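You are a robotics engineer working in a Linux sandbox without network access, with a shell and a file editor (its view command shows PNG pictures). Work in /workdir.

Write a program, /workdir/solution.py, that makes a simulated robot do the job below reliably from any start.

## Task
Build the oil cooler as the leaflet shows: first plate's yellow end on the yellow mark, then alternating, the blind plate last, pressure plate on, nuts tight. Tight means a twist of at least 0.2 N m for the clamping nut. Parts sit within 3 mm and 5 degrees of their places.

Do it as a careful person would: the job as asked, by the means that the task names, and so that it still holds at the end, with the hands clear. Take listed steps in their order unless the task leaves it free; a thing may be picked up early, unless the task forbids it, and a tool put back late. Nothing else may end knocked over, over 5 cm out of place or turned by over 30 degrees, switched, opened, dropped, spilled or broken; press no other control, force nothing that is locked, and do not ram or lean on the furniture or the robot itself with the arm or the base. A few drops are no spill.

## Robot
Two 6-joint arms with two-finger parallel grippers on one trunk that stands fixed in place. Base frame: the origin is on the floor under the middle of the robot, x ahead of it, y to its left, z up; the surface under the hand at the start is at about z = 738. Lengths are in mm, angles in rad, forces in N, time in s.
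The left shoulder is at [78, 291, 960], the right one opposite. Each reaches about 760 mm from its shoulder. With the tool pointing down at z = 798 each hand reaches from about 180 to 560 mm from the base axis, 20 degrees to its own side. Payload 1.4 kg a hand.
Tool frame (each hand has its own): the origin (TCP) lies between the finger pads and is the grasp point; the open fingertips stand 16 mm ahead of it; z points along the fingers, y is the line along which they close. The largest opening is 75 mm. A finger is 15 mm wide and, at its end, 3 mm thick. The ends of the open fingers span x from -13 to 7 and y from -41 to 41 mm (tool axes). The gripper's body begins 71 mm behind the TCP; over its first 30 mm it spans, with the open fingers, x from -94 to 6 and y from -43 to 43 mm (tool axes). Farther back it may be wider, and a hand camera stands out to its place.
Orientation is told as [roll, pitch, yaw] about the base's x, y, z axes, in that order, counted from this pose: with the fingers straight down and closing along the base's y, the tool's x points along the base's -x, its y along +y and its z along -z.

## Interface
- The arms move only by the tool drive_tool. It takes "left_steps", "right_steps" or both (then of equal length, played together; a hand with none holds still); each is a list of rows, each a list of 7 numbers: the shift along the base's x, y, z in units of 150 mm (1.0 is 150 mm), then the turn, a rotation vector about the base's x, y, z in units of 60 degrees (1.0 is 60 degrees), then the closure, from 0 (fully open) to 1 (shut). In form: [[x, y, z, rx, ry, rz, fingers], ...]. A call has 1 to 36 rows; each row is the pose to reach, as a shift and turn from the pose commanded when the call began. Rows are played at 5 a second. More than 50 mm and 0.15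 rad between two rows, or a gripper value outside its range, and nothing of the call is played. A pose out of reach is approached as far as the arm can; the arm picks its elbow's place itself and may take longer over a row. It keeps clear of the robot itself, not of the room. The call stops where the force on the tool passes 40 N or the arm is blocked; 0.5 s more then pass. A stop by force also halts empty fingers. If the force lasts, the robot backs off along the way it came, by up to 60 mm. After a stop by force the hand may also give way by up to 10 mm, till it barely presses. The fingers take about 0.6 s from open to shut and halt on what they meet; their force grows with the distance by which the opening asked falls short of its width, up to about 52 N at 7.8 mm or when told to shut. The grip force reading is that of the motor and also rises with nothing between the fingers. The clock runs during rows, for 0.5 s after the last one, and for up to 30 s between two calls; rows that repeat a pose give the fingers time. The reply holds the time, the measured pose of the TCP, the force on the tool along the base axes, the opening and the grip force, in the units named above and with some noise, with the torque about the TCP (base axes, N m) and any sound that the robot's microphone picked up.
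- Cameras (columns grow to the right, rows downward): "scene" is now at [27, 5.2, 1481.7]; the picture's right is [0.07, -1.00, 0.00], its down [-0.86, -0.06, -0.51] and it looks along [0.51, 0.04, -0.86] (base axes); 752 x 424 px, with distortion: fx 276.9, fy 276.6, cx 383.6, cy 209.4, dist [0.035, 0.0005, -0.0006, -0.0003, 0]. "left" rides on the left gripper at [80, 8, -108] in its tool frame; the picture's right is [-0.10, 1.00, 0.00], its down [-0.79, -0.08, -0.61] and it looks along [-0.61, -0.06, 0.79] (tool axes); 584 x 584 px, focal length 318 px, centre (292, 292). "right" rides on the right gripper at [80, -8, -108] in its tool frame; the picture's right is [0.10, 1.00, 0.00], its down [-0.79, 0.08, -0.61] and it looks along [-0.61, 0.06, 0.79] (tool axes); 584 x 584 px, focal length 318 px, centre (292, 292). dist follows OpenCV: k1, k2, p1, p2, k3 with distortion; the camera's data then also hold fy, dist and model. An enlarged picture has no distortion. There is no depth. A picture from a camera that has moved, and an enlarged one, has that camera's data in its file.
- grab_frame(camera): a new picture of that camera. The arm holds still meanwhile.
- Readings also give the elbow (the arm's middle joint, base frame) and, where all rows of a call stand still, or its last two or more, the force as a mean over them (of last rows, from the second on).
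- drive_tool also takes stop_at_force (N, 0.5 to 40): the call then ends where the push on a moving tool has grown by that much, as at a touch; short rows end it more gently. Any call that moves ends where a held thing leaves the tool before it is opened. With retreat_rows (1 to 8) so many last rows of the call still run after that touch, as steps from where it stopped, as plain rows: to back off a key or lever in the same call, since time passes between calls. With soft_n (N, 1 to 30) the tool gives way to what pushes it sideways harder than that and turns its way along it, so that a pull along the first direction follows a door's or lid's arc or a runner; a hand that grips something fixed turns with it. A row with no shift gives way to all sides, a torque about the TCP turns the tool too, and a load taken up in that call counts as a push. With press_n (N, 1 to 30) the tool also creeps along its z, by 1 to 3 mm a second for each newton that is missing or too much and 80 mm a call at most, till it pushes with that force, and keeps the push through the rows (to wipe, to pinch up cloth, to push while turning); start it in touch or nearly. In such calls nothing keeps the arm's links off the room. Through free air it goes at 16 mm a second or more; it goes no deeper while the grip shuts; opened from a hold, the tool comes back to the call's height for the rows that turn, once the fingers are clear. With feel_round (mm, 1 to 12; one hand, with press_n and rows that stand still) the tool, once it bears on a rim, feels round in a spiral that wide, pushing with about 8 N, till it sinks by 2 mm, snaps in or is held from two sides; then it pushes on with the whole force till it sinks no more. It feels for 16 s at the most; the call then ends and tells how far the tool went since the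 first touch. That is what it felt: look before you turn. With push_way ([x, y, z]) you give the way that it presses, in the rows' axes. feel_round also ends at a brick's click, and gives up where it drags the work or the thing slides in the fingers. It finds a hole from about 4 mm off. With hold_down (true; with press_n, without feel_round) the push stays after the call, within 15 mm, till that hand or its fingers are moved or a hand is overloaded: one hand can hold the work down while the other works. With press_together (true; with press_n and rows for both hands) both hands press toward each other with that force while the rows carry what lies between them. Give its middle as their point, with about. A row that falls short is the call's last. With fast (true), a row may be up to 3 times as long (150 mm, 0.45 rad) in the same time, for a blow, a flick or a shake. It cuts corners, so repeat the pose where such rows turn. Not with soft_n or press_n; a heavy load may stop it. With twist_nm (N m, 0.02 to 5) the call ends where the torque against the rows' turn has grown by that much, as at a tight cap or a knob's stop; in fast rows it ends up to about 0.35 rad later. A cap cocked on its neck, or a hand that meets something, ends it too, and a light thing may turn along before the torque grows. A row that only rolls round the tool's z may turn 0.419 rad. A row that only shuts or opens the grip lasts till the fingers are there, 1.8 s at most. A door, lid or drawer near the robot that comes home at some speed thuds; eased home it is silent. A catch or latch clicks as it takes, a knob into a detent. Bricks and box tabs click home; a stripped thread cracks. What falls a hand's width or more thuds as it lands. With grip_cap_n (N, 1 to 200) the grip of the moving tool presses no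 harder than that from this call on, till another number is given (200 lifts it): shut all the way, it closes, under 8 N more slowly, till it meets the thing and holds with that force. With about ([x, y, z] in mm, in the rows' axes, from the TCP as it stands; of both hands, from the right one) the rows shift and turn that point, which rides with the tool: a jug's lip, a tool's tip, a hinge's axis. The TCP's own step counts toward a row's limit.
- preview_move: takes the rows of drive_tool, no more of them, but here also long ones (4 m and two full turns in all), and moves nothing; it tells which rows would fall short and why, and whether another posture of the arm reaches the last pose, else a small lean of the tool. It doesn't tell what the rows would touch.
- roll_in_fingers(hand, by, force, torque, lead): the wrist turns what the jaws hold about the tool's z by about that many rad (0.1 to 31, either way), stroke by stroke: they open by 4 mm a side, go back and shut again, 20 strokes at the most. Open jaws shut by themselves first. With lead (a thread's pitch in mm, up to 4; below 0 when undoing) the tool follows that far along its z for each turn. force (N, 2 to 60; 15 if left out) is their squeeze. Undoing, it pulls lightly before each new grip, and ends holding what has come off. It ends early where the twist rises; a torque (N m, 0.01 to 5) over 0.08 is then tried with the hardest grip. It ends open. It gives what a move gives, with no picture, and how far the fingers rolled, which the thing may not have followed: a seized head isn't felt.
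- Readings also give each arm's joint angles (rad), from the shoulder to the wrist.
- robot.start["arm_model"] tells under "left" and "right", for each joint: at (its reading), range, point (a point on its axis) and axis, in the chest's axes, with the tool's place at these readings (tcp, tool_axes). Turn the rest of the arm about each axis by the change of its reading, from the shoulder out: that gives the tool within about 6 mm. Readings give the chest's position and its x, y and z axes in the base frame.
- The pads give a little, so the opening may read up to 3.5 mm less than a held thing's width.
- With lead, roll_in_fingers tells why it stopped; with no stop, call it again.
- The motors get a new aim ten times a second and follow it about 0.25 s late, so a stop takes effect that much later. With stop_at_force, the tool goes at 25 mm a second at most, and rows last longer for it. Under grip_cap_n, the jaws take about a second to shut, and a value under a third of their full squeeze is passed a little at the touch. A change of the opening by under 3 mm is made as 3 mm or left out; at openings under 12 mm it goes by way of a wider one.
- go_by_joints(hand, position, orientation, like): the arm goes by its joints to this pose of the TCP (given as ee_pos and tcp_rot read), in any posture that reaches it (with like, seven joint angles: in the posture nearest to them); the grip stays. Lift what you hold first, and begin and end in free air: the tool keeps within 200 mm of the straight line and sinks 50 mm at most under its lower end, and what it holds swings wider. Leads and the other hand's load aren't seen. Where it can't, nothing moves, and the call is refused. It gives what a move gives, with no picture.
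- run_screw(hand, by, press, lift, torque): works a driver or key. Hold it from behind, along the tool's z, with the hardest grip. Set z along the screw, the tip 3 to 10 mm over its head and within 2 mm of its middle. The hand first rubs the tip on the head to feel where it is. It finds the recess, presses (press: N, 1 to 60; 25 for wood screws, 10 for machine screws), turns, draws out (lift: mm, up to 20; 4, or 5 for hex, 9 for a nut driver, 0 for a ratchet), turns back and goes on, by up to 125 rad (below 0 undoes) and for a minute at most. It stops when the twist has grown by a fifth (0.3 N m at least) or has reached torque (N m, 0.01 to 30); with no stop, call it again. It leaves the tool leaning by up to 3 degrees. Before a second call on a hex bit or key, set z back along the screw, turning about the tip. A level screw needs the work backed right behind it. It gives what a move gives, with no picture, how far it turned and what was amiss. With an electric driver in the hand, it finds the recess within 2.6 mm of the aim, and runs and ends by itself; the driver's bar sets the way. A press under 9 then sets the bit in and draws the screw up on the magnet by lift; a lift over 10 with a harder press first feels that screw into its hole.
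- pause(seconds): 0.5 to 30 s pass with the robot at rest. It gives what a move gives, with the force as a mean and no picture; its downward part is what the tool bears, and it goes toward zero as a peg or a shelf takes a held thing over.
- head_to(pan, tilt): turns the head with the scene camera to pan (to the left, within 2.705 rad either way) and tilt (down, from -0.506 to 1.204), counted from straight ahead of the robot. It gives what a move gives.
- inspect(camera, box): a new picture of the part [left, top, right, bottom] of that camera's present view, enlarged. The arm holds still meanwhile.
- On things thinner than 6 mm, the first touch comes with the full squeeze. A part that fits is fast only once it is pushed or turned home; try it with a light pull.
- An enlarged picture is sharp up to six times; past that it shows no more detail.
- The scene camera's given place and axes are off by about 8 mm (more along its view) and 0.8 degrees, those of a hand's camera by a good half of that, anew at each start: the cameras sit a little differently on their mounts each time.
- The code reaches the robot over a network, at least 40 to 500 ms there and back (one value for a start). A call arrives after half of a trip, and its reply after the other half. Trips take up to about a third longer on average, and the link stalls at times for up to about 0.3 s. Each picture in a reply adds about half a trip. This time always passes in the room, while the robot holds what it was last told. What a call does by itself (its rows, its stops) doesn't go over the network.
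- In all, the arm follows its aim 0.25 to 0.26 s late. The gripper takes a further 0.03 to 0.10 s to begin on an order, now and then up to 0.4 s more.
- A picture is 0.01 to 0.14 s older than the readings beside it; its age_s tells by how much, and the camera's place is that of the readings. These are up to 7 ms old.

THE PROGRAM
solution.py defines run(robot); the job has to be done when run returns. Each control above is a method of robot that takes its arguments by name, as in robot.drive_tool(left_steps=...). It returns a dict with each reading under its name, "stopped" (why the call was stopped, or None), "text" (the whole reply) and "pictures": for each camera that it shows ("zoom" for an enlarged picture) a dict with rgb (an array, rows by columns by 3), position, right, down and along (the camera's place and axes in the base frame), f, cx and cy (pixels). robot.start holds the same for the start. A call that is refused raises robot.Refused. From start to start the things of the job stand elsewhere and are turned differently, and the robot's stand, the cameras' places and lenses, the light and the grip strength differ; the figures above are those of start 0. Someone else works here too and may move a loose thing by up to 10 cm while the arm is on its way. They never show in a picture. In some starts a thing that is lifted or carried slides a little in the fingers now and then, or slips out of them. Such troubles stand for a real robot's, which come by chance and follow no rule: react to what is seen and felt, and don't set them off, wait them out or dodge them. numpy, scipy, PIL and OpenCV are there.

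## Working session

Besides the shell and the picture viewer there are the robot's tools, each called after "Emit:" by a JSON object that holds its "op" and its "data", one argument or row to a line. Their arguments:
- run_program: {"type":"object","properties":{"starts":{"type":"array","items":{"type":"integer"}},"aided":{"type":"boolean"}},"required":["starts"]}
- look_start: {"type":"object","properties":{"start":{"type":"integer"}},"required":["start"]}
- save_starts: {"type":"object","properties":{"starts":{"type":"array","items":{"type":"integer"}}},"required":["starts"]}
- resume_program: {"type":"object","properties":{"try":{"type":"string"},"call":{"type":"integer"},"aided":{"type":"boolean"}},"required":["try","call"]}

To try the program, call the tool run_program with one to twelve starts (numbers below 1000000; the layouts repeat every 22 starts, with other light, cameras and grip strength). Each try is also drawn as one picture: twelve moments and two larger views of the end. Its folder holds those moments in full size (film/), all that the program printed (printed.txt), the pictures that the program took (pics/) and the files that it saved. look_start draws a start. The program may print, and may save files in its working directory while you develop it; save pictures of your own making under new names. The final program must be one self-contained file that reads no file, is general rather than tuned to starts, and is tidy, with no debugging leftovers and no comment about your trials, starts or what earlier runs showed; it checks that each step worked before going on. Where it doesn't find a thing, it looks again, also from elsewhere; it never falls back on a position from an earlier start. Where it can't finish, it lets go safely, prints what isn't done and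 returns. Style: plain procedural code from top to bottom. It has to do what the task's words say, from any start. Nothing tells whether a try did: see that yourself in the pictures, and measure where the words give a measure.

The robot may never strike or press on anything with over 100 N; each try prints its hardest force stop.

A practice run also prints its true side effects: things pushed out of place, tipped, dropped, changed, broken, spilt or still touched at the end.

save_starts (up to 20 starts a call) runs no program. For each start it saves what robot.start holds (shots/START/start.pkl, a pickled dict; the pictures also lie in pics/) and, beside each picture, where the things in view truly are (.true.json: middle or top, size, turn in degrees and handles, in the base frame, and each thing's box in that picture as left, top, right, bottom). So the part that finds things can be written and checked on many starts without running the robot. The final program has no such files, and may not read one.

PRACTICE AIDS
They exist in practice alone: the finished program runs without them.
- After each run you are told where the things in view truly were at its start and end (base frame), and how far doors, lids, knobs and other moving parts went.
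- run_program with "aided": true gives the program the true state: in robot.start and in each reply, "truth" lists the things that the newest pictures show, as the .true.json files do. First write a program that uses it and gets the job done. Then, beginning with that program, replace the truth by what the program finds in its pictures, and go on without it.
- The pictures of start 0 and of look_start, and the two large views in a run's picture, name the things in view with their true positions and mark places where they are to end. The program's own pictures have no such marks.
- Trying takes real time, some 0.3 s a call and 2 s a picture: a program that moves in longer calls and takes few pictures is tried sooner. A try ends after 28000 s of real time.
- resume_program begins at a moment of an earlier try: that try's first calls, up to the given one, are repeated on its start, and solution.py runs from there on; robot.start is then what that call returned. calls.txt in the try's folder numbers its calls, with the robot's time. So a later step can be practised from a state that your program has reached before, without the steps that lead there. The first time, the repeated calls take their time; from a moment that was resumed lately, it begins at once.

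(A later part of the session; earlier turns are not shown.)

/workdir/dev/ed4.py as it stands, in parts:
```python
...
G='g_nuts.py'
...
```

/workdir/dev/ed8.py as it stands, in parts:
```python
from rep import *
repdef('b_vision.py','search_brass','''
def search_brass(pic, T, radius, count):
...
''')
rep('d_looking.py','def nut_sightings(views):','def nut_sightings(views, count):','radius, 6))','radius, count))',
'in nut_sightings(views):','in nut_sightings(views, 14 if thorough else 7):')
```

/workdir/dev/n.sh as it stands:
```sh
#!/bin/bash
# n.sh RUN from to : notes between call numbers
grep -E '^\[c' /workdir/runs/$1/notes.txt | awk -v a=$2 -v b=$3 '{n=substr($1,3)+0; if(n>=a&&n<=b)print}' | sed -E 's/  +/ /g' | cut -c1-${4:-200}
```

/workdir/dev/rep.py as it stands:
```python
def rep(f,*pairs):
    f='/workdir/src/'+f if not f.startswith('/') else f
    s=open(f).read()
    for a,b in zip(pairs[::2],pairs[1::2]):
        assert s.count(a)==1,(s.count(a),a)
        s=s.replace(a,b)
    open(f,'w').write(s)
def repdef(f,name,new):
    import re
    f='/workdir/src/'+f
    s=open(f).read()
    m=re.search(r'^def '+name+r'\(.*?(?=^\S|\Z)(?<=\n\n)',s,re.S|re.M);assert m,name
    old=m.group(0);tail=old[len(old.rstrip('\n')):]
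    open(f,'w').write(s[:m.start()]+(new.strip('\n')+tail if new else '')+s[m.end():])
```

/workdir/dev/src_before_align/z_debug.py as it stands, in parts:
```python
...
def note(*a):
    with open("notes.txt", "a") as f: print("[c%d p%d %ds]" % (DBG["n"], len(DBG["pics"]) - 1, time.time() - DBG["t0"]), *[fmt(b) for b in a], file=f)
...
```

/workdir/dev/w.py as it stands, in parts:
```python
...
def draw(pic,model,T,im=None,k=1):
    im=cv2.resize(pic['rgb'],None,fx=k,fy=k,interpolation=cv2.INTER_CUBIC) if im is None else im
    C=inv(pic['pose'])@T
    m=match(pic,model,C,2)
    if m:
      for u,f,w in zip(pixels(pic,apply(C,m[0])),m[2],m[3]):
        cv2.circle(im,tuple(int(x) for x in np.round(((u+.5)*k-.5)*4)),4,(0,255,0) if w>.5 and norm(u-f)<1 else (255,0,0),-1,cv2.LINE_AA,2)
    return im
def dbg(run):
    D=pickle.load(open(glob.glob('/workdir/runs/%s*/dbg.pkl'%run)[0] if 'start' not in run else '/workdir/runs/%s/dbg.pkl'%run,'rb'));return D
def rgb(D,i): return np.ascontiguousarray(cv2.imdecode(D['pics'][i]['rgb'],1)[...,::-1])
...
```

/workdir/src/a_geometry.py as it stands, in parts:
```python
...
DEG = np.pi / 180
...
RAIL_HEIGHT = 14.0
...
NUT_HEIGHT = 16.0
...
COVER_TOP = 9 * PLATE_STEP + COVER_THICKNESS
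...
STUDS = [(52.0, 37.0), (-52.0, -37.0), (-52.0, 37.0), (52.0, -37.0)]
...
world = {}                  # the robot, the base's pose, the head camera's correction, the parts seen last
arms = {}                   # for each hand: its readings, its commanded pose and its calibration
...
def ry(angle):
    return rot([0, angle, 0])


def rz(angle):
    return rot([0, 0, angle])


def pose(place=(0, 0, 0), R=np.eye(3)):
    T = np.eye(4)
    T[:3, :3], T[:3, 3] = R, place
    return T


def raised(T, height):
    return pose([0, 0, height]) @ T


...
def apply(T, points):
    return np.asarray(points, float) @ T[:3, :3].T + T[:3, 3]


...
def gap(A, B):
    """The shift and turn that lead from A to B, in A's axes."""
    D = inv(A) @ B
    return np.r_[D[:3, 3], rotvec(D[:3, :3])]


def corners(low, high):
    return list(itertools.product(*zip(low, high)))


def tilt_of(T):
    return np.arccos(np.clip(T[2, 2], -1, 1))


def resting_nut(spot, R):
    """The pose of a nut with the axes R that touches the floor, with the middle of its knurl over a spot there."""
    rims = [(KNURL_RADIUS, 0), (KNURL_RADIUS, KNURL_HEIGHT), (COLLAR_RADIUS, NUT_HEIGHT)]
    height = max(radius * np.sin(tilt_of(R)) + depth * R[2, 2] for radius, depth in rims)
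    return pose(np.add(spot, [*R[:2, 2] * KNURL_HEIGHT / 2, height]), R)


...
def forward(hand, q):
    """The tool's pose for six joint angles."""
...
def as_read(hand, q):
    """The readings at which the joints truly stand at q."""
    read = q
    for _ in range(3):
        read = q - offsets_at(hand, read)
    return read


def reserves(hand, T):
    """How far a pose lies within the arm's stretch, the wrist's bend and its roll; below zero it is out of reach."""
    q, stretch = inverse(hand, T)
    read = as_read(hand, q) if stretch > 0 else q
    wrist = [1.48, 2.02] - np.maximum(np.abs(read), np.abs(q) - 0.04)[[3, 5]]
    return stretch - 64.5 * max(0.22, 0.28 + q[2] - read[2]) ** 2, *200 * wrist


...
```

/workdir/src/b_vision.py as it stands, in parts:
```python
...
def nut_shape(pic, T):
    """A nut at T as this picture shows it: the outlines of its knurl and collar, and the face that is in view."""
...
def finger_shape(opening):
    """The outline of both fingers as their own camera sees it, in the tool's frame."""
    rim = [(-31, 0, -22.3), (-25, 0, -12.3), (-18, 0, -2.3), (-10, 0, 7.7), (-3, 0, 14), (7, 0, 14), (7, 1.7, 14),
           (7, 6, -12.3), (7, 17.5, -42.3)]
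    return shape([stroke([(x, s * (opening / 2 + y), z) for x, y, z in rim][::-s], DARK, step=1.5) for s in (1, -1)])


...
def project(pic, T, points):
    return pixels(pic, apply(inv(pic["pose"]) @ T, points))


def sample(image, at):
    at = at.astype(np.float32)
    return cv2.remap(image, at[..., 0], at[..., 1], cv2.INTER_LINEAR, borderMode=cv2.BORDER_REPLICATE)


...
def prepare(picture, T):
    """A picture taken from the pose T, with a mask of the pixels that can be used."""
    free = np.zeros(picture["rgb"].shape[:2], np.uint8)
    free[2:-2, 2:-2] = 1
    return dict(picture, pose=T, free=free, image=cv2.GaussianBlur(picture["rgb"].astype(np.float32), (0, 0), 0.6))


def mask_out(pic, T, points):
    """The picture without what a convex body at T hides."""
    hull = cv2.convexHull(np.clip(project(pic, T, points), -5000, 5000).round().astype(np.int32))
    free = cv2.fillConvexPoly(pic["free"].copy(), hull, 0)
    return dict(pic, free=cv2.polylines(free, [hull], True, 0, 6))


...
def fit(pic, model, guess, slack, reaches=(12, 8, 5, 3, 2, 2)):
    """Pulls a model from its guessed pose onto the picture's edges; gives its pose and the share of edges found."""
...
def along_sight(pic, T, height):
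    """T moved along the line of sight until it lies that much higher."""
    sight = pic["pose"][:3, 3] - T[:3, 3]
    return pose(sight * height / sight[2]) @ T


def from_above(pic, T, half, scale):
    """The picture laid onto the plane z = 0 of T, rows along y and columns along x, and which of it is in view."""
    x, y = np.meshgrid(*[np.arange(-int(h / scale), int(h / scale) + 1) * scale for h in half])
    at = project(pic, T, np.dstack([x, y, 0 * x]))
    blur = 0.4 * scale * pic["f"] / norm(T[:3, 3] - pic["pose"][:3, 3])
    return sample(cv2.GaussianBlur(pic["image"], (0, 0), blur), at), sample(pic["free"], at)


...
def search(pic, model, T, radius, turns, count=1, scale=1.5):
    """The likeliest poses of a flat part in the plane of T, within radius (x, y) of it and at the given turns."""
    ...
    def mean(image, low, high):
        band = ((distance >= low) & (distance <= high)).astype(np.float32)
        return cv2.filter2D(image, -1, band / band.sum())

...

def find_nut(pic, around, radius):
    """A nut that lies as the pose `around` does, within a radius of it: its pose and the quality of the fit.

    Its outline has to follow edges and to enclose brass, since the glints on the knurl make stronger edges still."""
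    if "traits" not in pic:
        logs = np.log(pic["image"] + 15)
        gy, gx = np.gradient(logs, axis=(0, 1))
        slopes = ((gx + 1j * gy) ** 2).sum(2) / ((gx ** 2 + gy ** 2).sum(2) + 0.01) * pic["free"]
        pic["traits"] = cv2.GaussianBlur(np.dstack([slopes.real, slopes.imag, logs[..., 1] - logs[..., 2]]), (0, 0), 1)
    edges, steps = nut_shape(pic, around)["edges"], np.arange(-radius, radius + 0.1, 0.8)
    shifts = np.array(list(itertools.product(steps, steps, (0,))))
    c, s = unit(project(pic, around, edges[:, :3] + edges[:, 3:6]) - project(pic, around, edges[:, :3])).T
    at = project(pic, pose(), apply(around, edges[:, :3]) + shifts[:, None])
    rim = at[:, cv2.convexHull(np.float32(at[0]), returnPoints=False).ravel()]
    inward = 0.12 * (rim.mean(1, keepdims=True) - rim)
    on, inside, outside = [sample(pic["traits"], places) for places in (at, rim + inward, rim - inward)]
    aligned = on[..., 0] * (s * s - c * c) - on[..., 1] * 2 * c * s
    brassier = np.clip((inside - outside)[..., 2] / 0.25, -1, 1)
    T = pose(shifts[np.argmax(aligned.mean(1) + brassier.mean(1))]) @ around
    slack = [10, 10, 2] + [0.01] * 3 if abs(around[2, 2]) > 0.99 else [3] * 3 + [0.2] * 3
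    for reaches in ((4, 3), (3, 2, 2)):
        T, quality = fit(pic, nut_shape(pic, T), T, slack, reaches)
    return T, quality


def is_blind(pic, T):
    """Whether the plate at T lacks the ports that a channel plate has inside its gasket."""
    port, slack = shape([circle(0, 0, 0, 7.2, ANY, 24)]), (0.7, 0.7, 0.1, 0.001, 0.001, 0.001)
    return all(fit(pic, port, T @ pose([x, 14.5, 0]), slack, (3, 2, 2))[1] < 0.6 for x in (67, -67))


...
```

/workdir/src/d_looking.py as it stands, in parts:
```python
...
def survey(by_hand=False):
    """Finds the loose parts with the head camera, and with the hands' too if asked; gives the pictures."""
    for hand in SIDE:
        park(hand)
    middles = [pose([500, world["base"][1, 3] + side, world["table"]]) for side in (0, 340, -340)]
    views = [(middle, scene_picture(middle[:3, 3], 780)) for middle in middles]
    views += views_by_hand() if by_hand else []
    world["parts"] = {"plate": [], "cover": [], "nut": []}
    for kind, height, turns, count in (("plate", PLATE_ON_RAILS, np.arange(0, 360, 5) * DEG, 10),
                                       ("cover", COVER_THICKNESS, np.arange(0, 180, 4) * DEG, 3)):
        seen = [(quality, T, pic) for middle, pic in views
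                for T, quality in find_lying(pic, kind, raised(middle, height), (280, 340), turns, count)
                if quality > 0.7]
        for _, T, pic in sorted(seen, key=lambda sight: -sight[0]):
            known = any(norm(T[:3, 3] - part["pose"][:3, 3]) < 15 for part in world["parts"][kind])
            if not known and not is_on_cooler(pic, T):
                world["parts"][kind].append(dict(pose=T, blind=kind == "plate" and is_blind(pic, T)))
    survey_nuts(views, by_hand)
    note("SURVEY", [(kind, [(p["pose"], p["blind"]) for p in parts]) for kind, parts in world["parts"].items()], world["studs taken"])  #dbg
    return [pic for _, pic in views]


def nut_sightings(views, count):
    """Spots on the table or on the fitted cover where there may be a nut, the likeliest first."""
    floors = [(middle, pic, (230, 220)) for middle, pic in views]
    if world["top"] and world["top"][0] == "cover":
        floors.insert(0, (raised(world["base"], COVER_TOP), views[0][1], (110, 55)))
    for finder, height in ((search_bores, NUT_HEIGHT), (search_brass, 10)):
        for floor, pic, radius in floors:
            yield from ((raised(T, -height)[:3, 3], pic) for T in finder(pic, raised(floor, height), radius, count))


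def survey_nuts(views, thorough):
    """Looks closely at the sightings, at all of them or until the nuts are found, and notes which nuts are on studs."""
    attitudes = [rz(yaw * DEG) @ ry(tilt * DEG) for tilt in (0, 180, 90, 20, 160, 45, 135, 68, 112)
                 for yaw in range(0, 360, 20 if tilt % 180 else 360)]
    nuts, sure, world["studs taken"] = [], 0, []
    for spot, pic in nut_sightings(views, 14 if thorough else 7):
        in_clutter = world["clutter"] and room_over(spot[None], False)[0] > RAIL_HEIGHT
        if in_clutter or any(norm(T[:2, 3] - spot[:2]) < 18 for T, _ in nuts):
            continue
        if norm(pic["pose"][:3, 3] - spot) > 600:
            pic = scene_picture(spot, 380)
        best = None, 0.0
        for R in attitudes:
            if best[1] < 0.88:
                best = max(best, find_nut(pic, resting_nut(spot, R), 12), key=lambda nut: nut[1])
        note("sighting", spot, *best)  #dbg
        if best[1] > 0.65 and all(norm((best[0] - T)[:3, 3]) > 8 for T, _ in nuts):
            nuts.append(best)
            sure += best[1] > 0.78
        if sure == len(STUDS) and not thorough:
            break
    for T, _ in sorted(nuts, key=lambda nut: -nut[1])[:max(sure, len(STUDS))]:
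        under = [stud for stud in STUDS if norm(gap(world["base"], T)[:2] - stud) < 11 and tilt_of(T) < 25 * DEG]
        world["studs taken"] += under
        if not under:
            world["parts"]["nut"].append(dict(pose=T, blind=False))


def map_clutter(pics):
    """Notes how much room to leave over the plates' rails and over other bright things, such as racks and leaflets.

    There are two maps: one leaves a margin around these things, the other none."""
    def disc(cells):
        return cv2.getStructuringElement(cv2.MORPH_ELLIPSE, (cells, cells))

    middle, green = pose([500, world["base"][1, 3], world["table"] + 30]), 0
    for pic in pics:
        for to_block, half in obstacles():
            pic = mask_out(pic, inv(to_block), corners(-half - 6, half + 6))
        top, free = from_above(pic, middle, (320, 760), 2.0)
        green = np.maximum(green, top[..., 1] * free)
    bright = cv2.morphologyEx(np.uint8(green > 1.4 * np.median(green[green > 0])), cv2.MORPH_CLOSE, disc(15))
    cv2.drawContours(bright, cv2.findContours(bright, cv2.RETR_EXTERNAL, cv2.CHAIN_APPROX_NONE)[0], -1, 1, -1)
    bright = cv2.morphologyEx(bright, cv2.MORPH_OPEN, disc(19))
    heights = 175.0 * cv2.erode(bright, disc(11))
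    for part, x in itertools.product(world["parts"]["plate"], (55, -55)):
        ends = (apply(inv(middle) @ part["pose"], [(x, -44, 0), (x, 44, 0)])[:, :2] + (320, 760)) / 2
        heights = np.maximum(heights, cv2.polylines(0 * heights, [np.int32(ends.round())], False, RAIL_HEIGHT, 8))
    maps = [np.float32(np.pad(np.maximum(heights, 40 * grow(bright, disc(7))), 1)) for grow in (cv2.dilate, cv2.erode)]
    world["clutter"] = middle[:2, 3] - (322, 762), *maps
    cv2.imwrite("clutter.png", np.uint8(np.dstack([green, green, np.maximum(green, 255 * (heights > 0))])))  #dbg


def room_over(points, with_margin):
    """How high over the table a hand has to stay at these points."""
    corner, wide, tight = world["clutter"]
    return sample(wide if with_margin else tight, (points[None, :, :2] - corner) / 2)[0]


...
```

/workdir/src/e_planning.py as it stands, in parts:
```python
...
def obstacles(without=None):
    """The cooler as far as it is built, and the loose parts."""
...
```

```bash
cd /workdir/dev && cat > ed9.py <<'EOF'
from rep import *
rep('b_vision.py',
'''def find_nut(pic, around, radius):
''','''def brass_within(pic, outlines):
    """How much more brassy the picture is just inside than just outside, along each of several like outlines."""
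    rim = outlines[:, cv2.convexHull(np.float32(outlines[0]), returnPoints=False).ravel()]
    inward = 0.12 * (rim.mean(1, keepdims=True) - rim)
    return (sample(pic["traits"], rim + inward) - sample(pic["traits"], rim - inward))[..., 2]


def find_nut(pic, around, radius):
''',
'''    rim = at[:, cv2.convexHull(np.float32(at[0]), returnPoints=False).ravel()]
    inward = 0.12 * (rim.mean(1, keepdims=True) - rim)
    on, inside, outside = [sample(pic["traits"], places) for places in (at, rim + inward, rim - inward)]
''','''    on = sample(pic["traits"], at)
''',
'''np.clip((inside - outside)[..., 2] / 0.25, -1, 1)''','''np.clip(brass_within(pic, at) / 0.25, -1, 1)''',
'''def is_blind(pic, T):
''','''def identify_nut(pic, spot):
    """The pose of a nut that rests in any way on a spot of the floor, and how sure it is that this is a nut."""
    best = None, -1.0
    for tilt in (180, 0, 90, 20, 160, 45, 135, 68, 112):
        for yaw in range(0, 360, 20 if tilt % 180 else 360):
            T, quality = find_nut(pic, resting_nut(spot, rz(yaw * DEG) @ ry(tilt * DEG)), 12)
            brassy = brass_within(pic, project(pic, T, nut_shape(pic, T)["edges"][None, :, :3])) > 0.03
            best = max(best, (T, quality * brassy.mean()), key=lambda nut: nut[1])
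            if best[1] > 0.88:
                return best
    return best


def is_blind(pic, T):
''')
repdef('d_looking.py','nut_sightings','''
def without_parts(pic, margin):
    """The picture without what the cooler and the known parts hide."""
    for to_block, half in obstacles():
        pic = mask_out(pic, inv(to_block), corners(-half - margin, half + margin))
    return pic


def nut_sightings(views, count):
    """Spots on the table or on the fitted cover where there may be a nut, the likeliest first."""
    floors = [(middle, (230, 220), pic, without_parts(pic, -2)) for middle, pic in views]
    if world["top"] and world["top"][0] == "cover":
        floors.insert(0, (raised(world["base"], COVER_TOP), (110, 55), views[0][1], views[0][1]))
    for finder, height in ((search_bores, NUT_HEIGHT), (search_brass, 10)):
        for floor, radius, pic, searched in floors:
            for T in finder(searched, raised(floor, height), radius, count):
                if not world["clutter"] or room_over(T[None, :3, 3], False)[0] <= RAIL_HEIGHT:
                    yield raised(T, -height)[:3, 3], pic
''')
repdef('d_looking.py','survey_nuts','''
def survey_nuts(views, thorough):
    """Looks closely at the sightings, at all of them or until the nuts are found, and notes which nuts are on studs."""
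    nuts, world["studs taken"] = [], []
    for spot, pic in nut_sightings(views, 12 if thorough else 6):
        if any(norm(T[:2, 3] - spot[:2]) < 18 for T, _ in nuts):
            continue
        nut, sureness = identify_nut(scene_picture(spot, 380) if norm(pic["pose"][:3, 3] - spot) > 600 else pic, spot)
        note("sighting", spot, nut, sureness)  #dbg
        if sureness > (0.55 if thorough else 0.66) and all(norm((nut - T)[:3, 3]) > 8 for T, _ in nuts):
            nuts.append((nut, sureness))
        if sum(sureness > 0.72 for _, sureness in nuts) == len(STUDS) and not thorough:
            break
    for T, _ in sorted(nuts, key=lambda nut: -nut[1])[:len(STUDS)]:
        under = [stud for stud in STUDS if norm(gap(world["base"], T)[:2] - stud) < 11 and tilt_of(T) < 25 * DEG]
        world["studs taken"] += under
        if not under:
            world["parts"]["nut"].append(dict(pose=T, blind=False))
''')
rep('d_looking.py','''        for to_block, half in obstacles():
            pic = mask_out(pic, inv(to_block), corners(-half - 6, half + 6))
        top, free = from_above(pic, middle, (320, 760), 2.0)
''','''        top, free = from_above(without_parts(pic, 6), middle, (320, 760), 2.0)
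''')
EOF
python ed9.py && cat > t92.py <<'EOF'
# whole survey_nuts offline; the close-up is replaced by the wide picture
__name__='x'
exec(open('t87.py').read())
cv2.setNumThreads(1)
sel=[s for s in S if s['run']>='035']
for s in sel[int(sys.argv[1])::2]:
    b=s['base'];world.update(base=b,table=s['table'],top=('cover',pose([0,0,COVER_TOP])) if s['cover'] else None,clutter=[np.float32(m) for m in (s['clutter'][0],s['clutter'][1],s['clutter'][-1])] if s['i']>30 else None)
    P=list(map(getpic,s['pics']));queue=P[:3]
    def park(h): pass
    n=[0]
    def scene_picture(spot,w):
        if w>500: return queue.pop(0)
        n[0]+=1
        p=P[int(np.argmin([abs(spot[1]-b[1,3]-d) for d in (0,340,-340)]))]
        return prepare(dict(p,rgb=cv2.resize(p['rgb'],None,fx=1.5,fy=1.5,interpolation=cv2.INTER_CUBIC),f=p['f']*1.5,cx=p['cx']*1.5,cy=p['cy']*1.5),p['pose'])
    def views_by_hand(): return list(zip([pose([b[0,3]+x,b[1,3]+k*y,s['table']]) for k in (1,-1) for x,y in ((100,0),(0,330))],P[3:]))
    t0=time.time();survey(len(P)>3)
    got=[apply(p['pose'],[0,0,-8]) for p in world['parts']['nut']]+[apply(b,[*st,COVER_TOP+8]) for st in world['studs taken']]
    missed=[(c,t) for c,t in s['nuts'].items() if all(norm(g-c)>16 for g in got)];false=[g.round() for g in got if all(norm(g-c)>16 for c in s['nuts'])]
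    print(s['run'],s['i'],len(P),n[0],'%ds'%(time.time()-t0),missed or '',false or '',flush=True)
EOF
export OMP_NUM_THREADS=1; (timeout 570 python t92.py 0 > o0.txt 2>&1 & timeout 570 python t92.py 1 > o1.txt 2>&1; wait); cat o0.txt o1.txt | sort
```

```text
036_start11 23 3 4 10s  
036_start13 23 3 4 14s  
036_start13 273 3 19 48s  
036_start15 225 3 5 11s  
036_start15 23 3 4 6s  
036_start15 246 3 5 13s [((520.0, -403.0, 738.0), 180)] [array([612.,  -7., 741.])]
036_start15 258 3 14 37s  
036_start15 276 7 17 87s  
036_start15 348 7 16 81s  
036_start15 365 3 5 12s [((468.0, -201.0, 743.0), 90)] [array([612.,  -7., 741.])]
036_start40 122 7 31 140s  
036_start40 23 3 4 6s  
036_start40 250 3 4 8s  
036_start40 270 3 5 13s  
036_start40 326 3 6 13s  
036_start50 194 7 25 120s  
036_start50 23 3 4 6s  
036_start51 23 3 4 12s  
036_start54 23 3 4 13s  
036_start54 235 3 6 16s  
036_start54 256 3 6 15s  
036_start54 268 3 20 49s  
036_start56 23 3 4 6s  
036_start56 262 3 6 13s  
036_start56 286 3 19 44s  
036_start63 23 3 4 11s  
036_start69 23 3 4 13s  
036_start69 238 3 18 43s  
036_start69 262 7 22 100s  
037_start88 29 3 4 11s  
037_start89 23 3 4 12s  
037_start90 23 3 4 6s  
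037_start91 23 3 4 14s  
037_start92 23 3 4 13s  
037_start94 23 3 4 6s  
037_start96 23 3 4 13s  
```

```bash
cd /workdir/dev && cat > ed10.py <<'EOF'
from rep import *
rep('d_looking.py','''        if any(norm(T[:2, 3] - spot[:2]) < 18 for T, _ in nuts):
''','''        if any(norm(along_sight(pic, T, spot[2] + 12 - T[2, 3])[:2, 3] - spot[:2]) < 18 for T, _ in nuts):
''')
EOF
python ed10.py; sed -i "s/^sel=.*/sel=[s for s in S if s['run']>='037_start96' or (s['run']=='036_start15' and s['i'] in (246,365))]/" t92.py
export OMP_NUM_THREADS=1; (timeout 570 python t92.py 0 > o0.txt 2>&1 & timeout 570 python t92.py 1 > o1.txt 2>&1; wait); cat o0.txt o1.txt | sort; ./n.sh 037_start91 655 700 200 | grep -v "base \["| cut -c1-170; ./n.sh 037_start99 295 345 200 | grep -v "base \[\|sighting"| cut -c1-200
```

```text
036_start15 246 3 4 9s  
036_start15 365 3 10 26s  
037_start96 143 3 18 51s  
037_start96 184 7 26 119s  
037_start96 23 3 4 14s  
037_start97 23 3 4 6s  
037_start98 23 3 4 12s  
037_start99 178 3 4 14s  
037_start99 23 3 4 13s  
037_start99 260 3 7 18s  
037_start99 285 7 35 142s  
[c655 p163 1060s] lying nut [-0.33 -0.27 0.06 -0.04 -0.01 -0.02] 0.88
[c661 p163 1063s] down [2.96 3.1 0.59] 16.49
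[c669 p164 1067s] lying nut [ 0.53 0.16 0.1 -0.04 -0.05 -0.02] 0.90
[c680 p164 1073s] down [4.31 3.07 0.71] 16.07
[c680 p164 1073s] TROUBLE the fingers did not get down beside the nut (((492.00, 134.00, 804.00), 96.00, 0), ((491.00, 132.00, 796.00), 96.00, 0), ((492.00, 133.00, 792.0
[c688 p168 1091s] sighting [533.53 85.45 834.91] [532.94 85.51 850.27 -0.03 0.14 0.01] 0.90
[c689 p169 1094s] sighting [610. 97.95 738.91] [ 606.42 98.34 756.83 -5.86 17.57 -141.28] 0.43
[c690 p170 1096s] sighting [529. 531.95 738.91] [529.37 532.07 754.59 -0.19 0.29 -0.01] 0.91
[c691 p171 1096s] sighting [ 550. -292.05 738.91] [ 550.87 -292.5 754.16 0.05 0.18 -0.01] 0.93
[c692 p172 1097s] sighting [ 647. -261.05 738.91] [ 645.49 -260.43 756.36 0.26 0.1 22.77] 0.88
[c692 p172 1097s] SURVEY ((plate, ()), (cover, ()), (nut, (([ 550.87 -292.5 754.16 0.05 0.18 -0.01], False), ([529.37 532.07 754.59 -0.19 0.29 -0.01], False), ([ 645.49 -
[c692 p172 1099s] PLAN nut [ 52. -37. 60.] [529.37 532.07 754.59 -0.19 0.29 -0.01] left [ -1.92 -1.11 3.14 180. 15. -150. ] 
[c698 p175 1108s] lying nut [ 2.13 -0.51 -1.4 0.05 0.06 -0.01] 0.88
[c297 p107 645s] lying plate [ 1.45 0.35 -1.55 0.28 -0.38 0.34] 0.93
[c299 p108 647s] lying plate [-0.33 -0.17 0.13 0.18 -0.12 -0.01] 0.92
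[c303 p108 649s] down [0.59 0.67 0.2 ] 18.57
[c304 p108 651s] shut 57.00 58.00
[c306 p109 654s] held plate [-2.45 -0.65 -7.53 0.29 11.6 1.97] 0.39 57.90
[c306 p109 654s] TROUBLE the plate is not seen in the fingers (((512.00, -12.00, 820.00), 90.00, 0), ((513.00, -12.00, 816.00), -90.00, 0), ((511.00, -12.00, 808.00), -90.00, 0), ((457.00, 208.00, 762
[c318 p117 685s] SURVEY ((plate, (([455.65 206.35 761.69 -0.02 0.05 90.67], False), ([623.88 -10.52 761.36 -0.09 0.04 85.4 ], True))), (cover, (([368.98 -30.3 754.3 -0.21 0. 92.92], False))), (nut, ((
[c319 p118 688s] SEATED? [-0.33 0.47 -0.01 1.11 0.1 0.3 ] 0.21 0.86 (((512.00, -12.00, 824.00), -90.00, 0))
[c319 p118 688s] PLAN plate [ 0. 0. 30.] [455.65 206.35 761.69 -0.02 0.05 90.67] left [ -4.49 0. 6.49 180. 26. 180. ] 
[c325 p121 700s] lying plate [ 2.4 3.11 -0.62 0.29 -0.41 0.06] 0.92
[c327 p122 701s] lying plate [-0.08 -0.18 0.13 0.16 -0.08 0.06] 0.92
[c329 p122 703s] down [0.42 0.21 0.12] 19.34
[c330 p122 704s] shut 57.00 58.00
[c331 p122 706s] STOPPED left time_s: 544.5
[c331 p122 706s] TROUBLE the left arm was stopped: stopped in row 3 (left hand): the held thing left the tool; the commanded pose is now the measured one (((512.00, -12.00, 820.00), 90.00, 0), ((513.0
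[c343 p130 737s] SURVEY ((plate, (([454.21 206.24 761.66 -0.07 0.09 90.27], False), ([623.79 -10.52 761.45 -0.08 0.03 85.39], True))), (cover, (([368.97 -30.29 754.3 -0.23 0. 92.92], False))), (nut, (
[c344 p131 739s] SEATED? [-0.28 0.39 0.12 1.07 0.47 0.55] 0.19 0.85 (((512.00, -12.00, 824.00), -90.00, 0))
[c344 p131 739s] PLAN plate [ 0. 0. 30.] [454.21 206.24 761.66 -0.07 0.09 90.27] left [ -4.49 0. 6.49 180. 26. 180. ] 
```

```bash
cd /workdir/dev && ./n.sh 037_start91 625 681 200 | grep -v "base \[\|stroke"| cut -c1-170; ./n.sh 037_start91 700 1200 200 | grep -A8 "PLAN" | grep -v "base \[\|stroke"| cut -c1-150; cat > t93.py <<'EOF'
exec(open('w.py').read())
D=dbg('037_start91')
for t in D['trace']:
    if t['tag']=='follow' and 635<t['call']<672:
        r=D['calls'][t['call']-1][2]
        print(t['call'],forward('right',t['q'])[:3,3].round(1),(forward('right',t['end'])-forward('right',t['q']))[:3,3].round(1),((t['end']-t['q'])*1000).round(),(t['way']).round(1),r['right_ft_force'])
print(D['arms']['right']['offsets']/DEG)
EOF
python t93.py
```

```text
[c628 p161 1046s] lying nut [ 0.57 -0.56 0.77 0.01 0.05 -0.02] 0.90
[c637 p162 1050s] lying nut [ 0.14 -0.96 -0.77 -0.02 0.07 -0.01] 0.87
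[c648 p162 1056s] down [5.73 3.42 0.95] 16.13
[c655 p163 1060s] lying nut [-0.33 -0.27 0.06 -0.04 -0.01 -0.02] 0.88
[c661 p163 1063s] down [2.96 3.1 0.59] 16.49
[c669 p164 1067s] lying nut [ 0.53 0.16 0.1 -0.04 -0.05 -0.02] 0.90
[c680 p164 1073s] down [4.31 3.07 0.71] 16.07
[c680 p164 1073s] TROUBLE the fingers did not get down beside the nut (((492.00, 134.00, 804.00), 96.00, 0), ((491.00, 132.00, 796.00), 96.00, 0), ((492.00, 133.00, 792.0
[c791 p184 1294s] PLAN nut [52. 37. 60.] [ 645.49 -260.43 756.36 0.26 0.1 22.77] right [ -6.9 1.85 1.07 180. 40. 165. ] 
[c797 p187 1303s] lying nut [ 0.01 0.67 -2.57 -0.1 0.29 -0.01] 0.96
[c799 p188 1305s] lying nut [-0.07 0.23 0.27 -0.08 0.06 -0.01] 0.94
[c801 p188 1306s] down [2.4 1.46 0.28] 64.50
[c802 p188 1307s] shut 24.70 26.00
[c804 p189 1309s] held nut [ 1.06 -0.2 0.1 -0.16 -0.41 -0.1 ] 1.00 24.70
[c806 p190 1315s] held nut [-0.05 0.01 0.02 -0.03 0.19 -0.07] 1.00 24.70
--
[c865 p196 1458s] PLAN nut [-52. 37. 60.] [ 550.87 -292.5 754.16 0.05 0.18 -0.01] right [ -4.72 -1.27 2.33 -180. 28. -165. ] 
[c871 p199 1466s] lying nut [-2.82 0.68 -0.37 -0.17 0.23 0. ] 0.98
[c873 p200 1467s] lying nut [ 0.39 0.9 -0.12 -0.16 0.2 0.01] 0.97
[c875 p200 1469s] down [0.85 0.61 0.22] 110.88
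[c876 p200 1470s] shut 24.50 26.00
[c878 p201 1472s] held nut [ 0.18 0.63 -0.14 -0.3 -0.08 -0.03] 1.00 24.50
[c880 p202 1477s] held nut [ 0.1 0.07 -2.4 0.16 -0.52 -0.04] 1.00 24.10
636 [ 530.6 -529.1  779.3] [-2.8  1.3 -3.1] [ 0. -3. 17. -6.  1. -1.] [ 0.  1. -1.  1.  0.  0.] [-1.5, 1.3, -1.2]
638 [ 530.6 -528.2  767.5] [-4.1  0.6 -2.2] [-1. -8. 25. -9.  1. -7.] [ 1.  1.  0. -1.  0.  0.] [-1.3, 2.0, -1.7]
639 [ 530.6 -528.2  767.5] [-4.2  1.1 -2.1] [ -1. -11.  29. -11.  -0.  -4.] [ 1.  1. -1.  1.  0.  1.] [-1.4, 3.6, -1.1]
640 [ 530.6 -528.2  767.5] [-4.   1.  -2.1] [ -1. -10.  27.  -9.  -0.  -3.] [ 1.  1. -1.  1.  0.  0.] [0.0, 1.8, -0.6]
641 [ 530.6 -528.2  767.5] [-5.6  1.8 -4.6] [-1.  3. 12.  6.  1. -4.] [ 1.  1. -1.  1.  0.  0.] [-0.6, 1.1, -1.2]
642 [ 530.6 -528.2  767.5] [-4.5  1.6 -3.8] [-1. -6. 26. -8. -1. -5.] [ 0. -1. -1. -1.  0.  0.] [-1.9, 2.3, -1.8]
643 [ 530.6 -528.2  767.5] [-3.3  1.  -2.1] [-1. -4. 16. -3.  0. -3.] [ 1.  1. -1.  1.  0.  1.] [-0.8, 2.1, -0.6]
644 [ 530.6 -528.2  767.5] [-3.2  0.9 -2. ] [-1. -4. 15. -2.  0. -3.] [ 1.  1. -1.  1.  0.  0.] [-1.3, 3.1, -1.6]
645 [ 530.6 -528.2  767.5] [-5.   1.9 -4.1] [-1. -2. 20. -2. -0. -2.] [ 1.  1. -1.  1.  0.  0.] [-1.2, 1.8, -1.6]
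646 [ 530.5 -528.2  756.5] [-5.5  2.3 -3.6] [-1. -3. 19.  3. -0. -1.] [ 0.  1.  1. -1.  0.  0.] [-1.7, 0.9, -1.9]
647 [ 530.5 -528.2  756.5] [-5.3  2.2 -3.4] [-1. -1. 16.  5. -0. -1.] [ 0.  1. -1. -1.  0.  0.] [-1.8, 2.1, -1.1]
648 [ 530.5 -528.2  756.5] [-5.3  2.2 -3.4] [-1. -1. 16.  5. -0. -1.] [ 0.  1. -1. -1.  0.  0.] [-1.0, 1.5, -2.1]
649 [ 530.7 -528.2  778.5] [ -7.7   3.2 -10.1] [-1.  7. 25. -2. -1. -3.] [ 0. -1. -1.  1.  0.  0.] [-1.6, 1.4, -1.1]
650 [ 530.7 -528.2  778.5] [-4.8  2.7 -6. ] [ 0.  5. 13.  3. -2. -1.] [ 1. -1. -1.  1.  0.  0.] [-0.8, 2.2, -1.4]
651 [ 530.7 -528.2  778.5] [-2.5  1.1 -3.2] [ 0.  3.  7.  1.  1. -0.] [ 0. -1. -1. -1.  0.  0.] [-1.0, 1.4, -1.4]
652 [ 530.7 -528.2  778.5] [-2.6  1.3 -4. ] [ 0.  1. 13. -5. -0. -1.] [ 0. -1. -1.  0.  0.  0.] [-1.3, 1.9, -1.4]
653 [ 530.7 -528.2  778.5] [-4.2  2.1 -0.7] [-0. -7. 15.  6. -1. -1.] [ 0. -1. -1.  1.  0.  0.] [-1.1, 2.0, -1.3]
654 [ 530.7 -528.2  778.5] [-1.1  0.7 -2.2] [ 0. -2. 12. -8. -1. -1.] [ 0.  1. -1. -1.  0.  0.] [-0.4, 2.6, -1.2]
656 [ 530.3 -527.9  767.6] [-4.7  2.2 -5.2] [ 0. -2. 25. -8.  1. -1.] [ 0.  1.  1. -1.  0.  0.] [-0.1, 1.6, -2.1]
657 [ 530.3 -527.9  767.6] [-4.7  2.3 -5.1] [ 0.  3. 14.  2.  1. -0.] [ 0.  1. -1.  1.  0.  0.] [-1.0, 2.2, -1.2]
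658 [ 530.3 -527.9  767.6] [ 0.   0.1 -1.5] [ 0.  2.  3. -5. -0. -1.] [ 0. -1. -1. -1.  0.  0.] [-1.2, 1.5, -1.4]
659 [ 530.2 -527.9  756.6] [-3.1  1.7 -3.2] [ 0.  6. -1. 10. -0. -1.] [ 0.  1.  1. -1.  0.  0.] [-1.2, 2.2, -1.2]
660 [ 530.2 -527.9  756.6] [-2.4  1.3 -2.7] [ 0.  2.  6.  1.  0. -1.] [ 0. -1.  0. -1.  0.  0.] [-1.9, 2.3, -2.5]
661 [ 530.2 -527.9  756.6] [-2.7  1.3 -3.1] [0. 4. 4. 4. 1. 0.] [ 0. -1. -1.  0.  0.  0.] [-0.3, 0.8, -2.0]
662 [ 530.4 -527.9  778.6] [-5.   2.3 -7.1] [ 0. 12.  5.  8.  0. -1.] [ 0. -1. -1.  1.  0.  0.] [-1.0, 1.6, -1.8]
663 [ 530.4 -527.9  778.6] [-1.4  0.7 -3.1] [  0.  -4.  20. -15.  -1.  -2.] [ 0. -1. -1. -1.  0.  0.] [-0.7, 2.2, -1.8]
664 [ 530.4 -527.9  778.6] [-3.2  1.2 -1.4] [ 0.  5. -5. 17.  2.  0.] [ 0.  1. -1.  1.  0.  0.] [-0.4, 2.0, -1.4]
665 [ 530.4 -527.9  778.6] [-3.4  1.1 -3.2] [ 0.  0. 12.  0.  3. -0.] [ 0. -1.  1. -1.  0.  0.] [-1.8, 1.9, -1.3]
666 [ 530.4 -527.9  778.6] [-2.5  1.3 -1.5] [ 0. -0.  6.  4. -1. -1.] [ 0.  0. -1.  0. -1.  0.] [0.0, 1.7, -0.7]
667 [ 530.4 -527.9  778.6] [-2.2  1.  -1.8] [ 0.  1.  5.  4.  0. -0.] [ 0.  0. -1. -1.  0.  0.] [-0.9, 1.9, -1.1]
668 [ 530.4 -527.9  778.6] [-1.6  0.6 -1.7] [ 0. -1.  7. -2.  1. -2.] [ 0. -1. -1. -1.  0.  0.] [-1.2, 2.0, -1.6]
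670 [ 530.8 -528.1  767.7] [-4.8  2.3 -1.4] [  1. -18.  40. -14.   2.  -1.] [ 0.  1.  1. -1.  0.  0.] [-1.5, 1.2, -1.0]
671 [ 530.8 -528.1  767.7] [-5.   2.4 -4.6] [ 1. -1. 20. -2.  2. -1.] [ 0.  1. -1.  1.  0.  0.] [-1.7, 1.7, -1.1]
[-0.42 -0.11  0.53 -4.17 -1.56 -0.29]
```

```bash
cd /workdir/dev && ./n.sh 037_start91 595 628 200 | grep -v "base \[\|stroke"| cut -c1-170;./n.sh 037_start91 692 720 200 | grep -v "base \[\|stroke\|SURV"| cut -c1-150; cat > t93.py <<'EOF'
exec(open('w.py').read())
D=dbg('037_start91');arms.update(D['arms']);h='left'
for t in D['trace']:
    if t['tag']=='follow' and 636<t['call']<652:
        n,k,r=D['calls'][t['call']-1]
        print(t['call'],np.array(reserves(h,forward(h,t['q']))).round(),t['q'][1:4],as_read(h,t['q'])[1:4],r['left_joint angles'][1:5],(t['bias']*1000).round(),r['left_ft_force'],(np.array(k['left_steps'][-1][:3])*150).round(1))
print(D['arms'][h]['offsets']/DEG)
EOF
python t93.py
```

```text
[c598 p156 1025s] GAP [-0.04 -0. -0.01] 0.91 (((534.00, 86.00, 842.00), -76.00, 0))
[c598 p156 1025s] CHECKPOINT 12
[c598 p156 1026s] PLAN nut [ 52. -37. 60.] [529.4 532.1 754.54 -0.21 0.26 -0.01] left [ -1.92 -1.11 3.14 180. 15. -150. ] 
[c604 p159 1034s] lying nut [ 2.33 -0.34 -1.82 0.19 0.01 -0. ] 0.86
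[c610 p160 1037s] lying nut [ 0.01 -0.95 0.67 -0.02 0.07 -0.02] 0.89
[c619 p160 1041s] down [5.44 0.92 0.32] 16.55
[c628 p161 1046s] lying nut [ 0.57 -0.56 0.77 0.01 0.05 -0.02] 0.90
[c692 p172 1097s] sighting [ 647. -261.05 738.91] [ 645.49 -260.43 756.36 0.26 0.1 22.77] 0.88
[c692 p172 1099s] PLAN nut [ 52. -37. 60.] [529.37 532.07 754.59 -0.19 0.29 -0.01] left [ -1.92 -1.11 3.14 180. 15. -150. ] 
[c698 p175 1108s] lying nut [ 2.13 -0.51 -1.4 0.05 0.06 -0.01] 0.88
[c705 p176 1112s] lying nut [ 0.68 -1.78 0.4 0.02 -0.08 -0.03] 0.86
[c716 p176 1118s] down [1.66 2.94 0.37] 16.71
[c717 p176 1119s] shut 24.70 26.00
[c719 p177 1121s] held nut [-0.04 -0.15 -0.02 0.47 -0.4 0.12] 1.00 24.70
638 [ 15.  98. 391.] [1.14 0.91 0.84] [1.22 0.73 0.99] [1.213, 0.0, 0.759, 0.981] [ -6.  20. -25.  23.  -1.  -7.] [-6.4, -3.0, 0.0] [  1.4  -3.3 -14. ]
639 [ 15.  98. 391.] [1.14 0.91 0.84] [1.22 0.73 0.99] [1.213, 0.0, 0.759, 0.983] [ -6.  21. -25.  24.  -1.  -7.] [-2.9, 0.4, 0.2] [-0.6 -0.6  1.1]
640 [ 15.  98. 391.] [1.14 0.91 0.84] [1.22 0.73 0.99] [1.213, 0.0, 0.759, 0.981] [ -6.  23. -25.  25.  -1.  -7.] [-0.7, 0.0, 0.7] [-0.5 -0.2 -0.8]
641 [ 15.  98. 391.] [1.14 0.91 0.84] [1.22 0.73 0.99] [1.222, 0.0, 0.747, 0.997] [ -5.  24. -25.  25.  -1.  -7.] [-4.0, -1.5, 0.0] [-0.2 -0.2 -0.7]
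642 [ 15.  98. 391.] [1.14 0.91 0.84] [1.22 0.73 0.99] [1.218, 0.0, 0.754, 0.986] [ -5.  24. -25.  24.  -1.  -7.] [-6.0, -2.6, -1.0] [ 5.6  5.8 13.2]
643 [ 15.  98. 391.] [1.14 0.91 0.84] [1.22 0.73 0.99] [1.216, 0.0, 0.749, 0.988] [ -5.  24. -25.  25.  -1.  -7.] [1.3, -0.2, 2.2] [ -5.5  -6.1 -13.4]
644 [ 15.  98. 391.] [1.14 0.91 0.84] [1.22 0.73 0.99] [1.216, 0.0, 0.749, 0.988] [ -5.  25. -25.  25.  -1.  -6.] [0.1, 1.0, 0.3] [-0.2  0.  -0.3]
645 [ 15.  98. 391.] [1.14 0.91 0.84] [1.22 0.73 0.99] [1.216, 0.0, 0.757, 0.986] [ -5.  25. -25.  25.  -1.  -6.] [0.9, -0.1, -0.1] [ 0.  -0.1  0. ]
646 [ 16. 103. 391.] [1.16 0.92 0.81] [1.24 0.74 0.96] [1.236, 0.0, 0.761, 0.967] [ -5.  25. -25.  25.  -1.  -6.] [-4.3, -2.6, 1.6] [ -2.9   1.8 -14.7]
647 [ 16. 103. 391.] [1.16 0.92 0.81] [1.24 0.74 0.96] [1.236, 0.0, 0.761, 0.965] [ -5.  25. -25.  25.  -1.  -6.] [-4.6, -1.9, 1.2] [3.7 1.8 3.4]
648 [ 16. 103. 391.] [1.16 0.92 0.81] [1.24 0.74 0.96] [1.236, 0.0, 0.761, 0.967] [ -5.  25. -25.  25.  -1.  -6.] [-3.9, -1.4, 1.7] [0. 0. 0.]
649 [ 14.  92. 391.] [1.13 0.89 0.87] [1.21 0.72 1.02] [1.213, 0.0, 0.744, 1.018] [ -5.  25. -25.  25.  -1.  -6.] [1.6, 1.7, -1.6] [ 2.2  0.9 35.5]
650 [ 14.  92. 391.] [1.13 0.89 0.87] [1.21 0.72 1.02] [1.211, 0.0, 0.731, 1.023] [ -5.  24. -25.  25.  -1.  -6.] [-3.4, -1.7, -1.4] [ 1.4 -2.5  0.5]
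651 [ 14.  92. 391.] [1.13 0.89 0.87] [1.21 0.72 1.02] [1.208, 0.0, 0.726, 1.021] [ -5.  23. -25.  25.  -1.  -6.] [5.8, 2.9, -0.5] [1.  3.7 0.4]
[-0.01  0.6   0.42 -4.36  1.54  0.74]
```

```bash
cd /workdir/dev && cat > t94.py <<'EOF'
import re,glob,numpy as np
R=[]
for d in glob.glob('/workdir/runs/03[67]*'):
    for a,b in re.findall(r'\] down \[(.*)\] ([-\d.]+)',open(d+'/notes.txt').read()): R.append([*map(float,a.split()),float(b)])
R=np.array(R)
for lo,hi in ((-10,3),(3,8),(8,14),(14,20),(20,30),(30,50),(50,100),(100,999)):
    s=R[(R[:,3]>=lo)&(R[:,3]<hi)];print(lo,hi,len(s),np.median(s[:,:2],0),np.percentile(s[:,:2],90,0).round(1),(s[:,:2].max(1)>3).sum())
EOF
python t94.py; ./n.sh 037_start88 1 60 200 | grep fingers;  ./n.sh 037_start90 695 730 250 | grep -v "base \[\|stroke\|sighting"| cut -c1-250; ./n.sh 037_start94 670 700 250 | grep -v "base \[\|stroke\|sighting"| cut -c1-250
```

```text
-10 3 10 [0.97 0.91] [2.6 3.2] 1
3 8 23 [1.03 1.22] [1.7 2.1] 3
8 14 48 [0.93 0.85] [1.9 1.6] 1
14 20 53 [1.09 0.72] [2.5 2.5] 5
20 30 36 [0.71 0.5 ] [1.3 1.1] 0
30 50 87 [0.81 0.54] [1.7 1.3] 1
50 100 94 [0.735 0.5  ] [1.5 1.3] 1
100 999 145 [0.82 0.41] [1.8 1.1] 1
[c9 p3 11s] fingers left [ 6.7 3.11 -2.93 0.01 -0.01 -0. ] 0.91
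[c12 p5 14s] fingers left [ 6.69 3.11 -2.94 0.01 -0.01 -0. ] 0.92
[c28 p13 51s] fingers right [-2.48 6.77 0.32 -0.01 -0.01 0.01] 0.53
[c31 p15 60s] fingers right [-5.1 -3.23 4.98 0. -0.01 0. ] 0.52
[c34 p17 68s] fingers right [-2.08 6.84 0.09 -0.01 -0.01 0.01] 0.51
[c37 p19 79s] fingers right [-1.16 -5.33 -1.42 0.01 -0. -0. ] 0.41
[c40 p21 92s] fingers right [-2.72 -4.51 1.06 0.01 -0.01 -0. ] 0.57
[c43 p23 102s] fingers right [ 2.2 -6.91 -5.88 0. 0. -0. ] 0.52
[c46 p25 116s] fingers right [-1.71 -5.02 -0.54 0.01 -0.01 -0. ] 0.47
[c49 p27 130s] fingers right [-7.05 -2.19 7.76 0.01 -0.01 -0. ] 0.55
[c697 p167 1279s] GAP [0.44 0.1 0.21] 0.95 (((565.00, 160.00, 848.00), 8.00, 0))
[c697 p167 1279s] CHECKPOINT 13
[c697 p167 1281s] PLAN nut [52. 37. 60.] [ 412.89 -295.82 759.57 0.07 0.07 -0.01] right [ -5.05 5.05 1.07 180. 40. 135. ] 
[c706 p170 1291s] lying nut False 0.60
[c706 p170 1291s] TROUBLE the nut is not where it was (((532.00, 104.00, 806.00), -85.00, 0), ((533.00, 105.00, 802.00), 95.00, 0), ((533.00, 105.00, 798.00), -85.00, 0), ((532.00, 104.00, 822.00), -85.00, 0), ((533.00, 106.00, 810.00), 95.00, 0), ((
[c719 p179 1324s] SURVEY ((plate, ()), (cover, ()), (nut, (([ 524.93 -319.3 759.51 0.09 0.11 0. ], False), ([ 438.19 -244.77 759.47 0.06 0.06 -0.01], False)))) ((-52.00, -37.00), (52.00, -37.00))
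[c719 p179 1326s] PLAN nut [52. 37. 60.] [ 438.19 -244.77 759.47 0.06 0.06 -0.01] right [ -5.05 -5.05 1.07 180. 40. -135. ] 
[c726 p182 1335s] lying nut [-4.1 1.13 -0.09 -0.1 0.22 0.01] 0.96
[c728 p183 1337s] lying nut [-0.21 0.01 0.39 -0.06 0.2 -0. ] 0.96
[c730 p183 1338s] down [0.66 0.16 0.25] 247.83
[c675 p160 1279s] lying nut [-7.56 0.04 -0.8 0.16 0.23 0.01] 0.88
[c677 p161 1280s] lying nut False 0.60
[c677 p161 1280s] TROUBLE the nut is not where it was (((532.00, 46.00, 802.00), -88.00, 0), ((531.00, 46.00, 798.00), 92.00, 0), ((531.00, 46.00, 794.00), -88.00, 0), ((532.00, 46.00, 818.00), -89.00, 0), ((533.00, 46.00, 810.00), -88.00, 0), ((532.
[c690 p170 1310s] SURVEY ((plate, ()), (cover, ()), (nut, (([ 629.5 -358.91 755.92 0.08 0.23 0. ], False), ([322.07 422.47 755.66 -0.11 0.04 -0.01], False)))) ((52.00, -37.00), (-52.00, -37.00))
[c690 p170 1311s] PLAN nut [52. 37. 60.] [322.07 422.47 755.66 -0.11 0.04 -0.01] left [ -1.92 -1.11 3.14 180. 15. -150. ] 
[c696 p173 1319s] lying nut [-4.26 0.02 0.11 0.07 0.32 -0.01] 0.91
[c698 p174 1320s] lying nut [-0.12 0.96 -0.1 0.21 0.16 -0.02] 0.90
[c700 p174 1322s] down [1. 0.35 0.18] 257.44
```

```bash
cd /workdir/dev && cat > t95.py <<'EOF'
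exec(open('w.py').read())
D=dbg('037_start88');a=D['arms']['right'];ims=[]
for i in (13,17):
    pic=prepare(dict(D['pics'][i],rgb=rgb(D,i)),a['given mount']);m=finger_shape(D['pics'][i]['opening']['right'])
    for x in (0,-6,6):
      for z in (4,-6,14):
        print(x,z,[(gap(pose(),r[0])[:3].round(1),round(r[1],2)) for y in (0,-6,6) for r in [fit(pic,m,pose([x,y,z]),(6, 6, 8, 0.008, 0.008, 0.008),(20, 12, 8, 5, 3, 2, 2))]])
    ims.append(draw(pic,m,pose()))
cv2.imwrite('a.png',np.hstack(ims)[...,::-1]);print(gap(a['given mount'],a['mount']))
EOF
python t95.py; grep -ah "\] fingers" ../runs/03[4-7]*/notes.txt | python -c "
import sys,re,numpy as np
A=np.array([[*map(float,re.search(r'fingers \w+ \[(.*)\]',l)[1].split()[:3]),float(l.split()[-1])] for l in sys.stdin]);G=A[A[:,3]>.6];print(len(A),G.std(0),G.min(0),G.max(0),np.sort(G[:,3])[:12])"
```

```text
0 4 [(array([-5.8, -2.9,  6.2]), 0.53), (array([-0.8, -5.4, -1.4]), 0.41), (array([-2.5,  6.8,  0.3]), 0.53)]
0 -6 [(array([-6.9,  1.2,  0.5]), 0.32), (array([-0.8, -5.5, -1.5]), 0.42), (array([-2.2,  6.8, -0.1]), 0.53)]
0 14 [(array([-8. ,  2.3, 31.3]), 0.44), (array([-1.9, -4. ,  4.9]), 0.3), (array([-0.8,  6.1,  8.1]), 0.34)]
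-6 4 [(array([-14.7,   2.3,  22.3]), 0.94), (array([-4.3, -3.7,  3.8]), 0.52), (array([-6.4,  5.4,  7. ]), 0.55)]
-6 -6 [(array([-14.7,   2.3,  22.2]), 0.95), (array([-7.2, -4.4, -4.3]), 0.32), (array([-8.9,  5.9, -3.5]), 0.32)]
-6 14 [(array([-14.8,   2.3,  22.3]), 0.94), (array([-5.9, -2.8,  6.5]), 0.53), (array([-6.9,  5.2,  7.8]), 0.55)]
6 4 [(array([2.8, 0.4, 9.3]), 0.12), (array([ 3.9, -5.1,  6.2]), 0.29), (array([5.5, 7.7, 2.2]), 0.31)]
6 -6 [(array([ 5.3,  1.3, -3.3]), 0.13), (array([ 2.5, -7.3, -7. ]), 0.46), (array([ 6.6,  8.7, -5.1]), 0.33)]
6 14 [(array([ 1.8, -1.3, 24.2]), 0.26), (array([ 3.6, -4. , 11.6]), 0.26), (array([ 7.5,  6.9, 11.7]), 0.32)]
0 4 [(array([-1.1, -4.2,  4.5]), 0.32), (array([ 0.1, -6.1, -3.3]), 0.42), (array([ 0.5,  7.7, -3.7]), 0.41)]
0 -6 [(array([-2.1, -5.2, -1.2]), 0.38), (array([ 0.2, -6.1, -3.4]), 0.42), (array([ 0.4,  7.7, -3.9]), 0.41)]
0 14 [(array([-4. , -0.5, 21.7]), 0.28), (array([ 0.1, -6.1, -3.2]), 0.42), (array([-0.8,  4.1, 25.1]), 0.29)]
-6 4 [(array([-14.8,   2.3,  22.2]), 0.91), (array([ 0.1, -6.1, -3.3]), 0.42), (array([-7.8,  4.9,  9.6]), 0.51)]
-6 -6 [(array([-14.8,   2.3,  22.2]), 0.91), (array([ 0.2, -6.1, -3.4]), 0.41), (array([-5.9,  5.6,  6.1]), 0.51)]
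-6 14 [(array([-14.8,   2.3,  22.3]), 0.92), (array([ 0.1, -6. , -3.2]), 0.41), (array([-14.8,   2.3,  22.3]), 0.92)]
6 4 [(array([-1. , -0.5, 13.9]), 0.18), (array([ 4.5, -6.1,  1.2]), 0.25), (array([ 6.3,  7. , 10.1]), 0.28)]
6 -6 [(array([ 4. , -0.9, -1.8]), 0.11), (array([ 3.6, -7.9, -9. ]), 0.37), (array([  4.5,   9.1, -10.3]), 0.41)]
6 14 [(array([ 5.2,  1.5, 17.5]), 0.1), (array([ 9.2, -6.1,  7.7]), 0.21), (array([ 3.9,  6.1, 14.9]), 0.27)]
[ -1.87   0.99 -25.36  -0.     0.01  -0.01]
150 [3.91977507 3.78984436 4.60233638 0.02217773] [-10.89  -9.37  -9.58   0.85] [ 7.45  7.88 11.38  0.97] [0.85 0.86 0.86 0.87 0.88 0.89 0.89 0.89 0.89 0.89 0.9  0.9 ]
```

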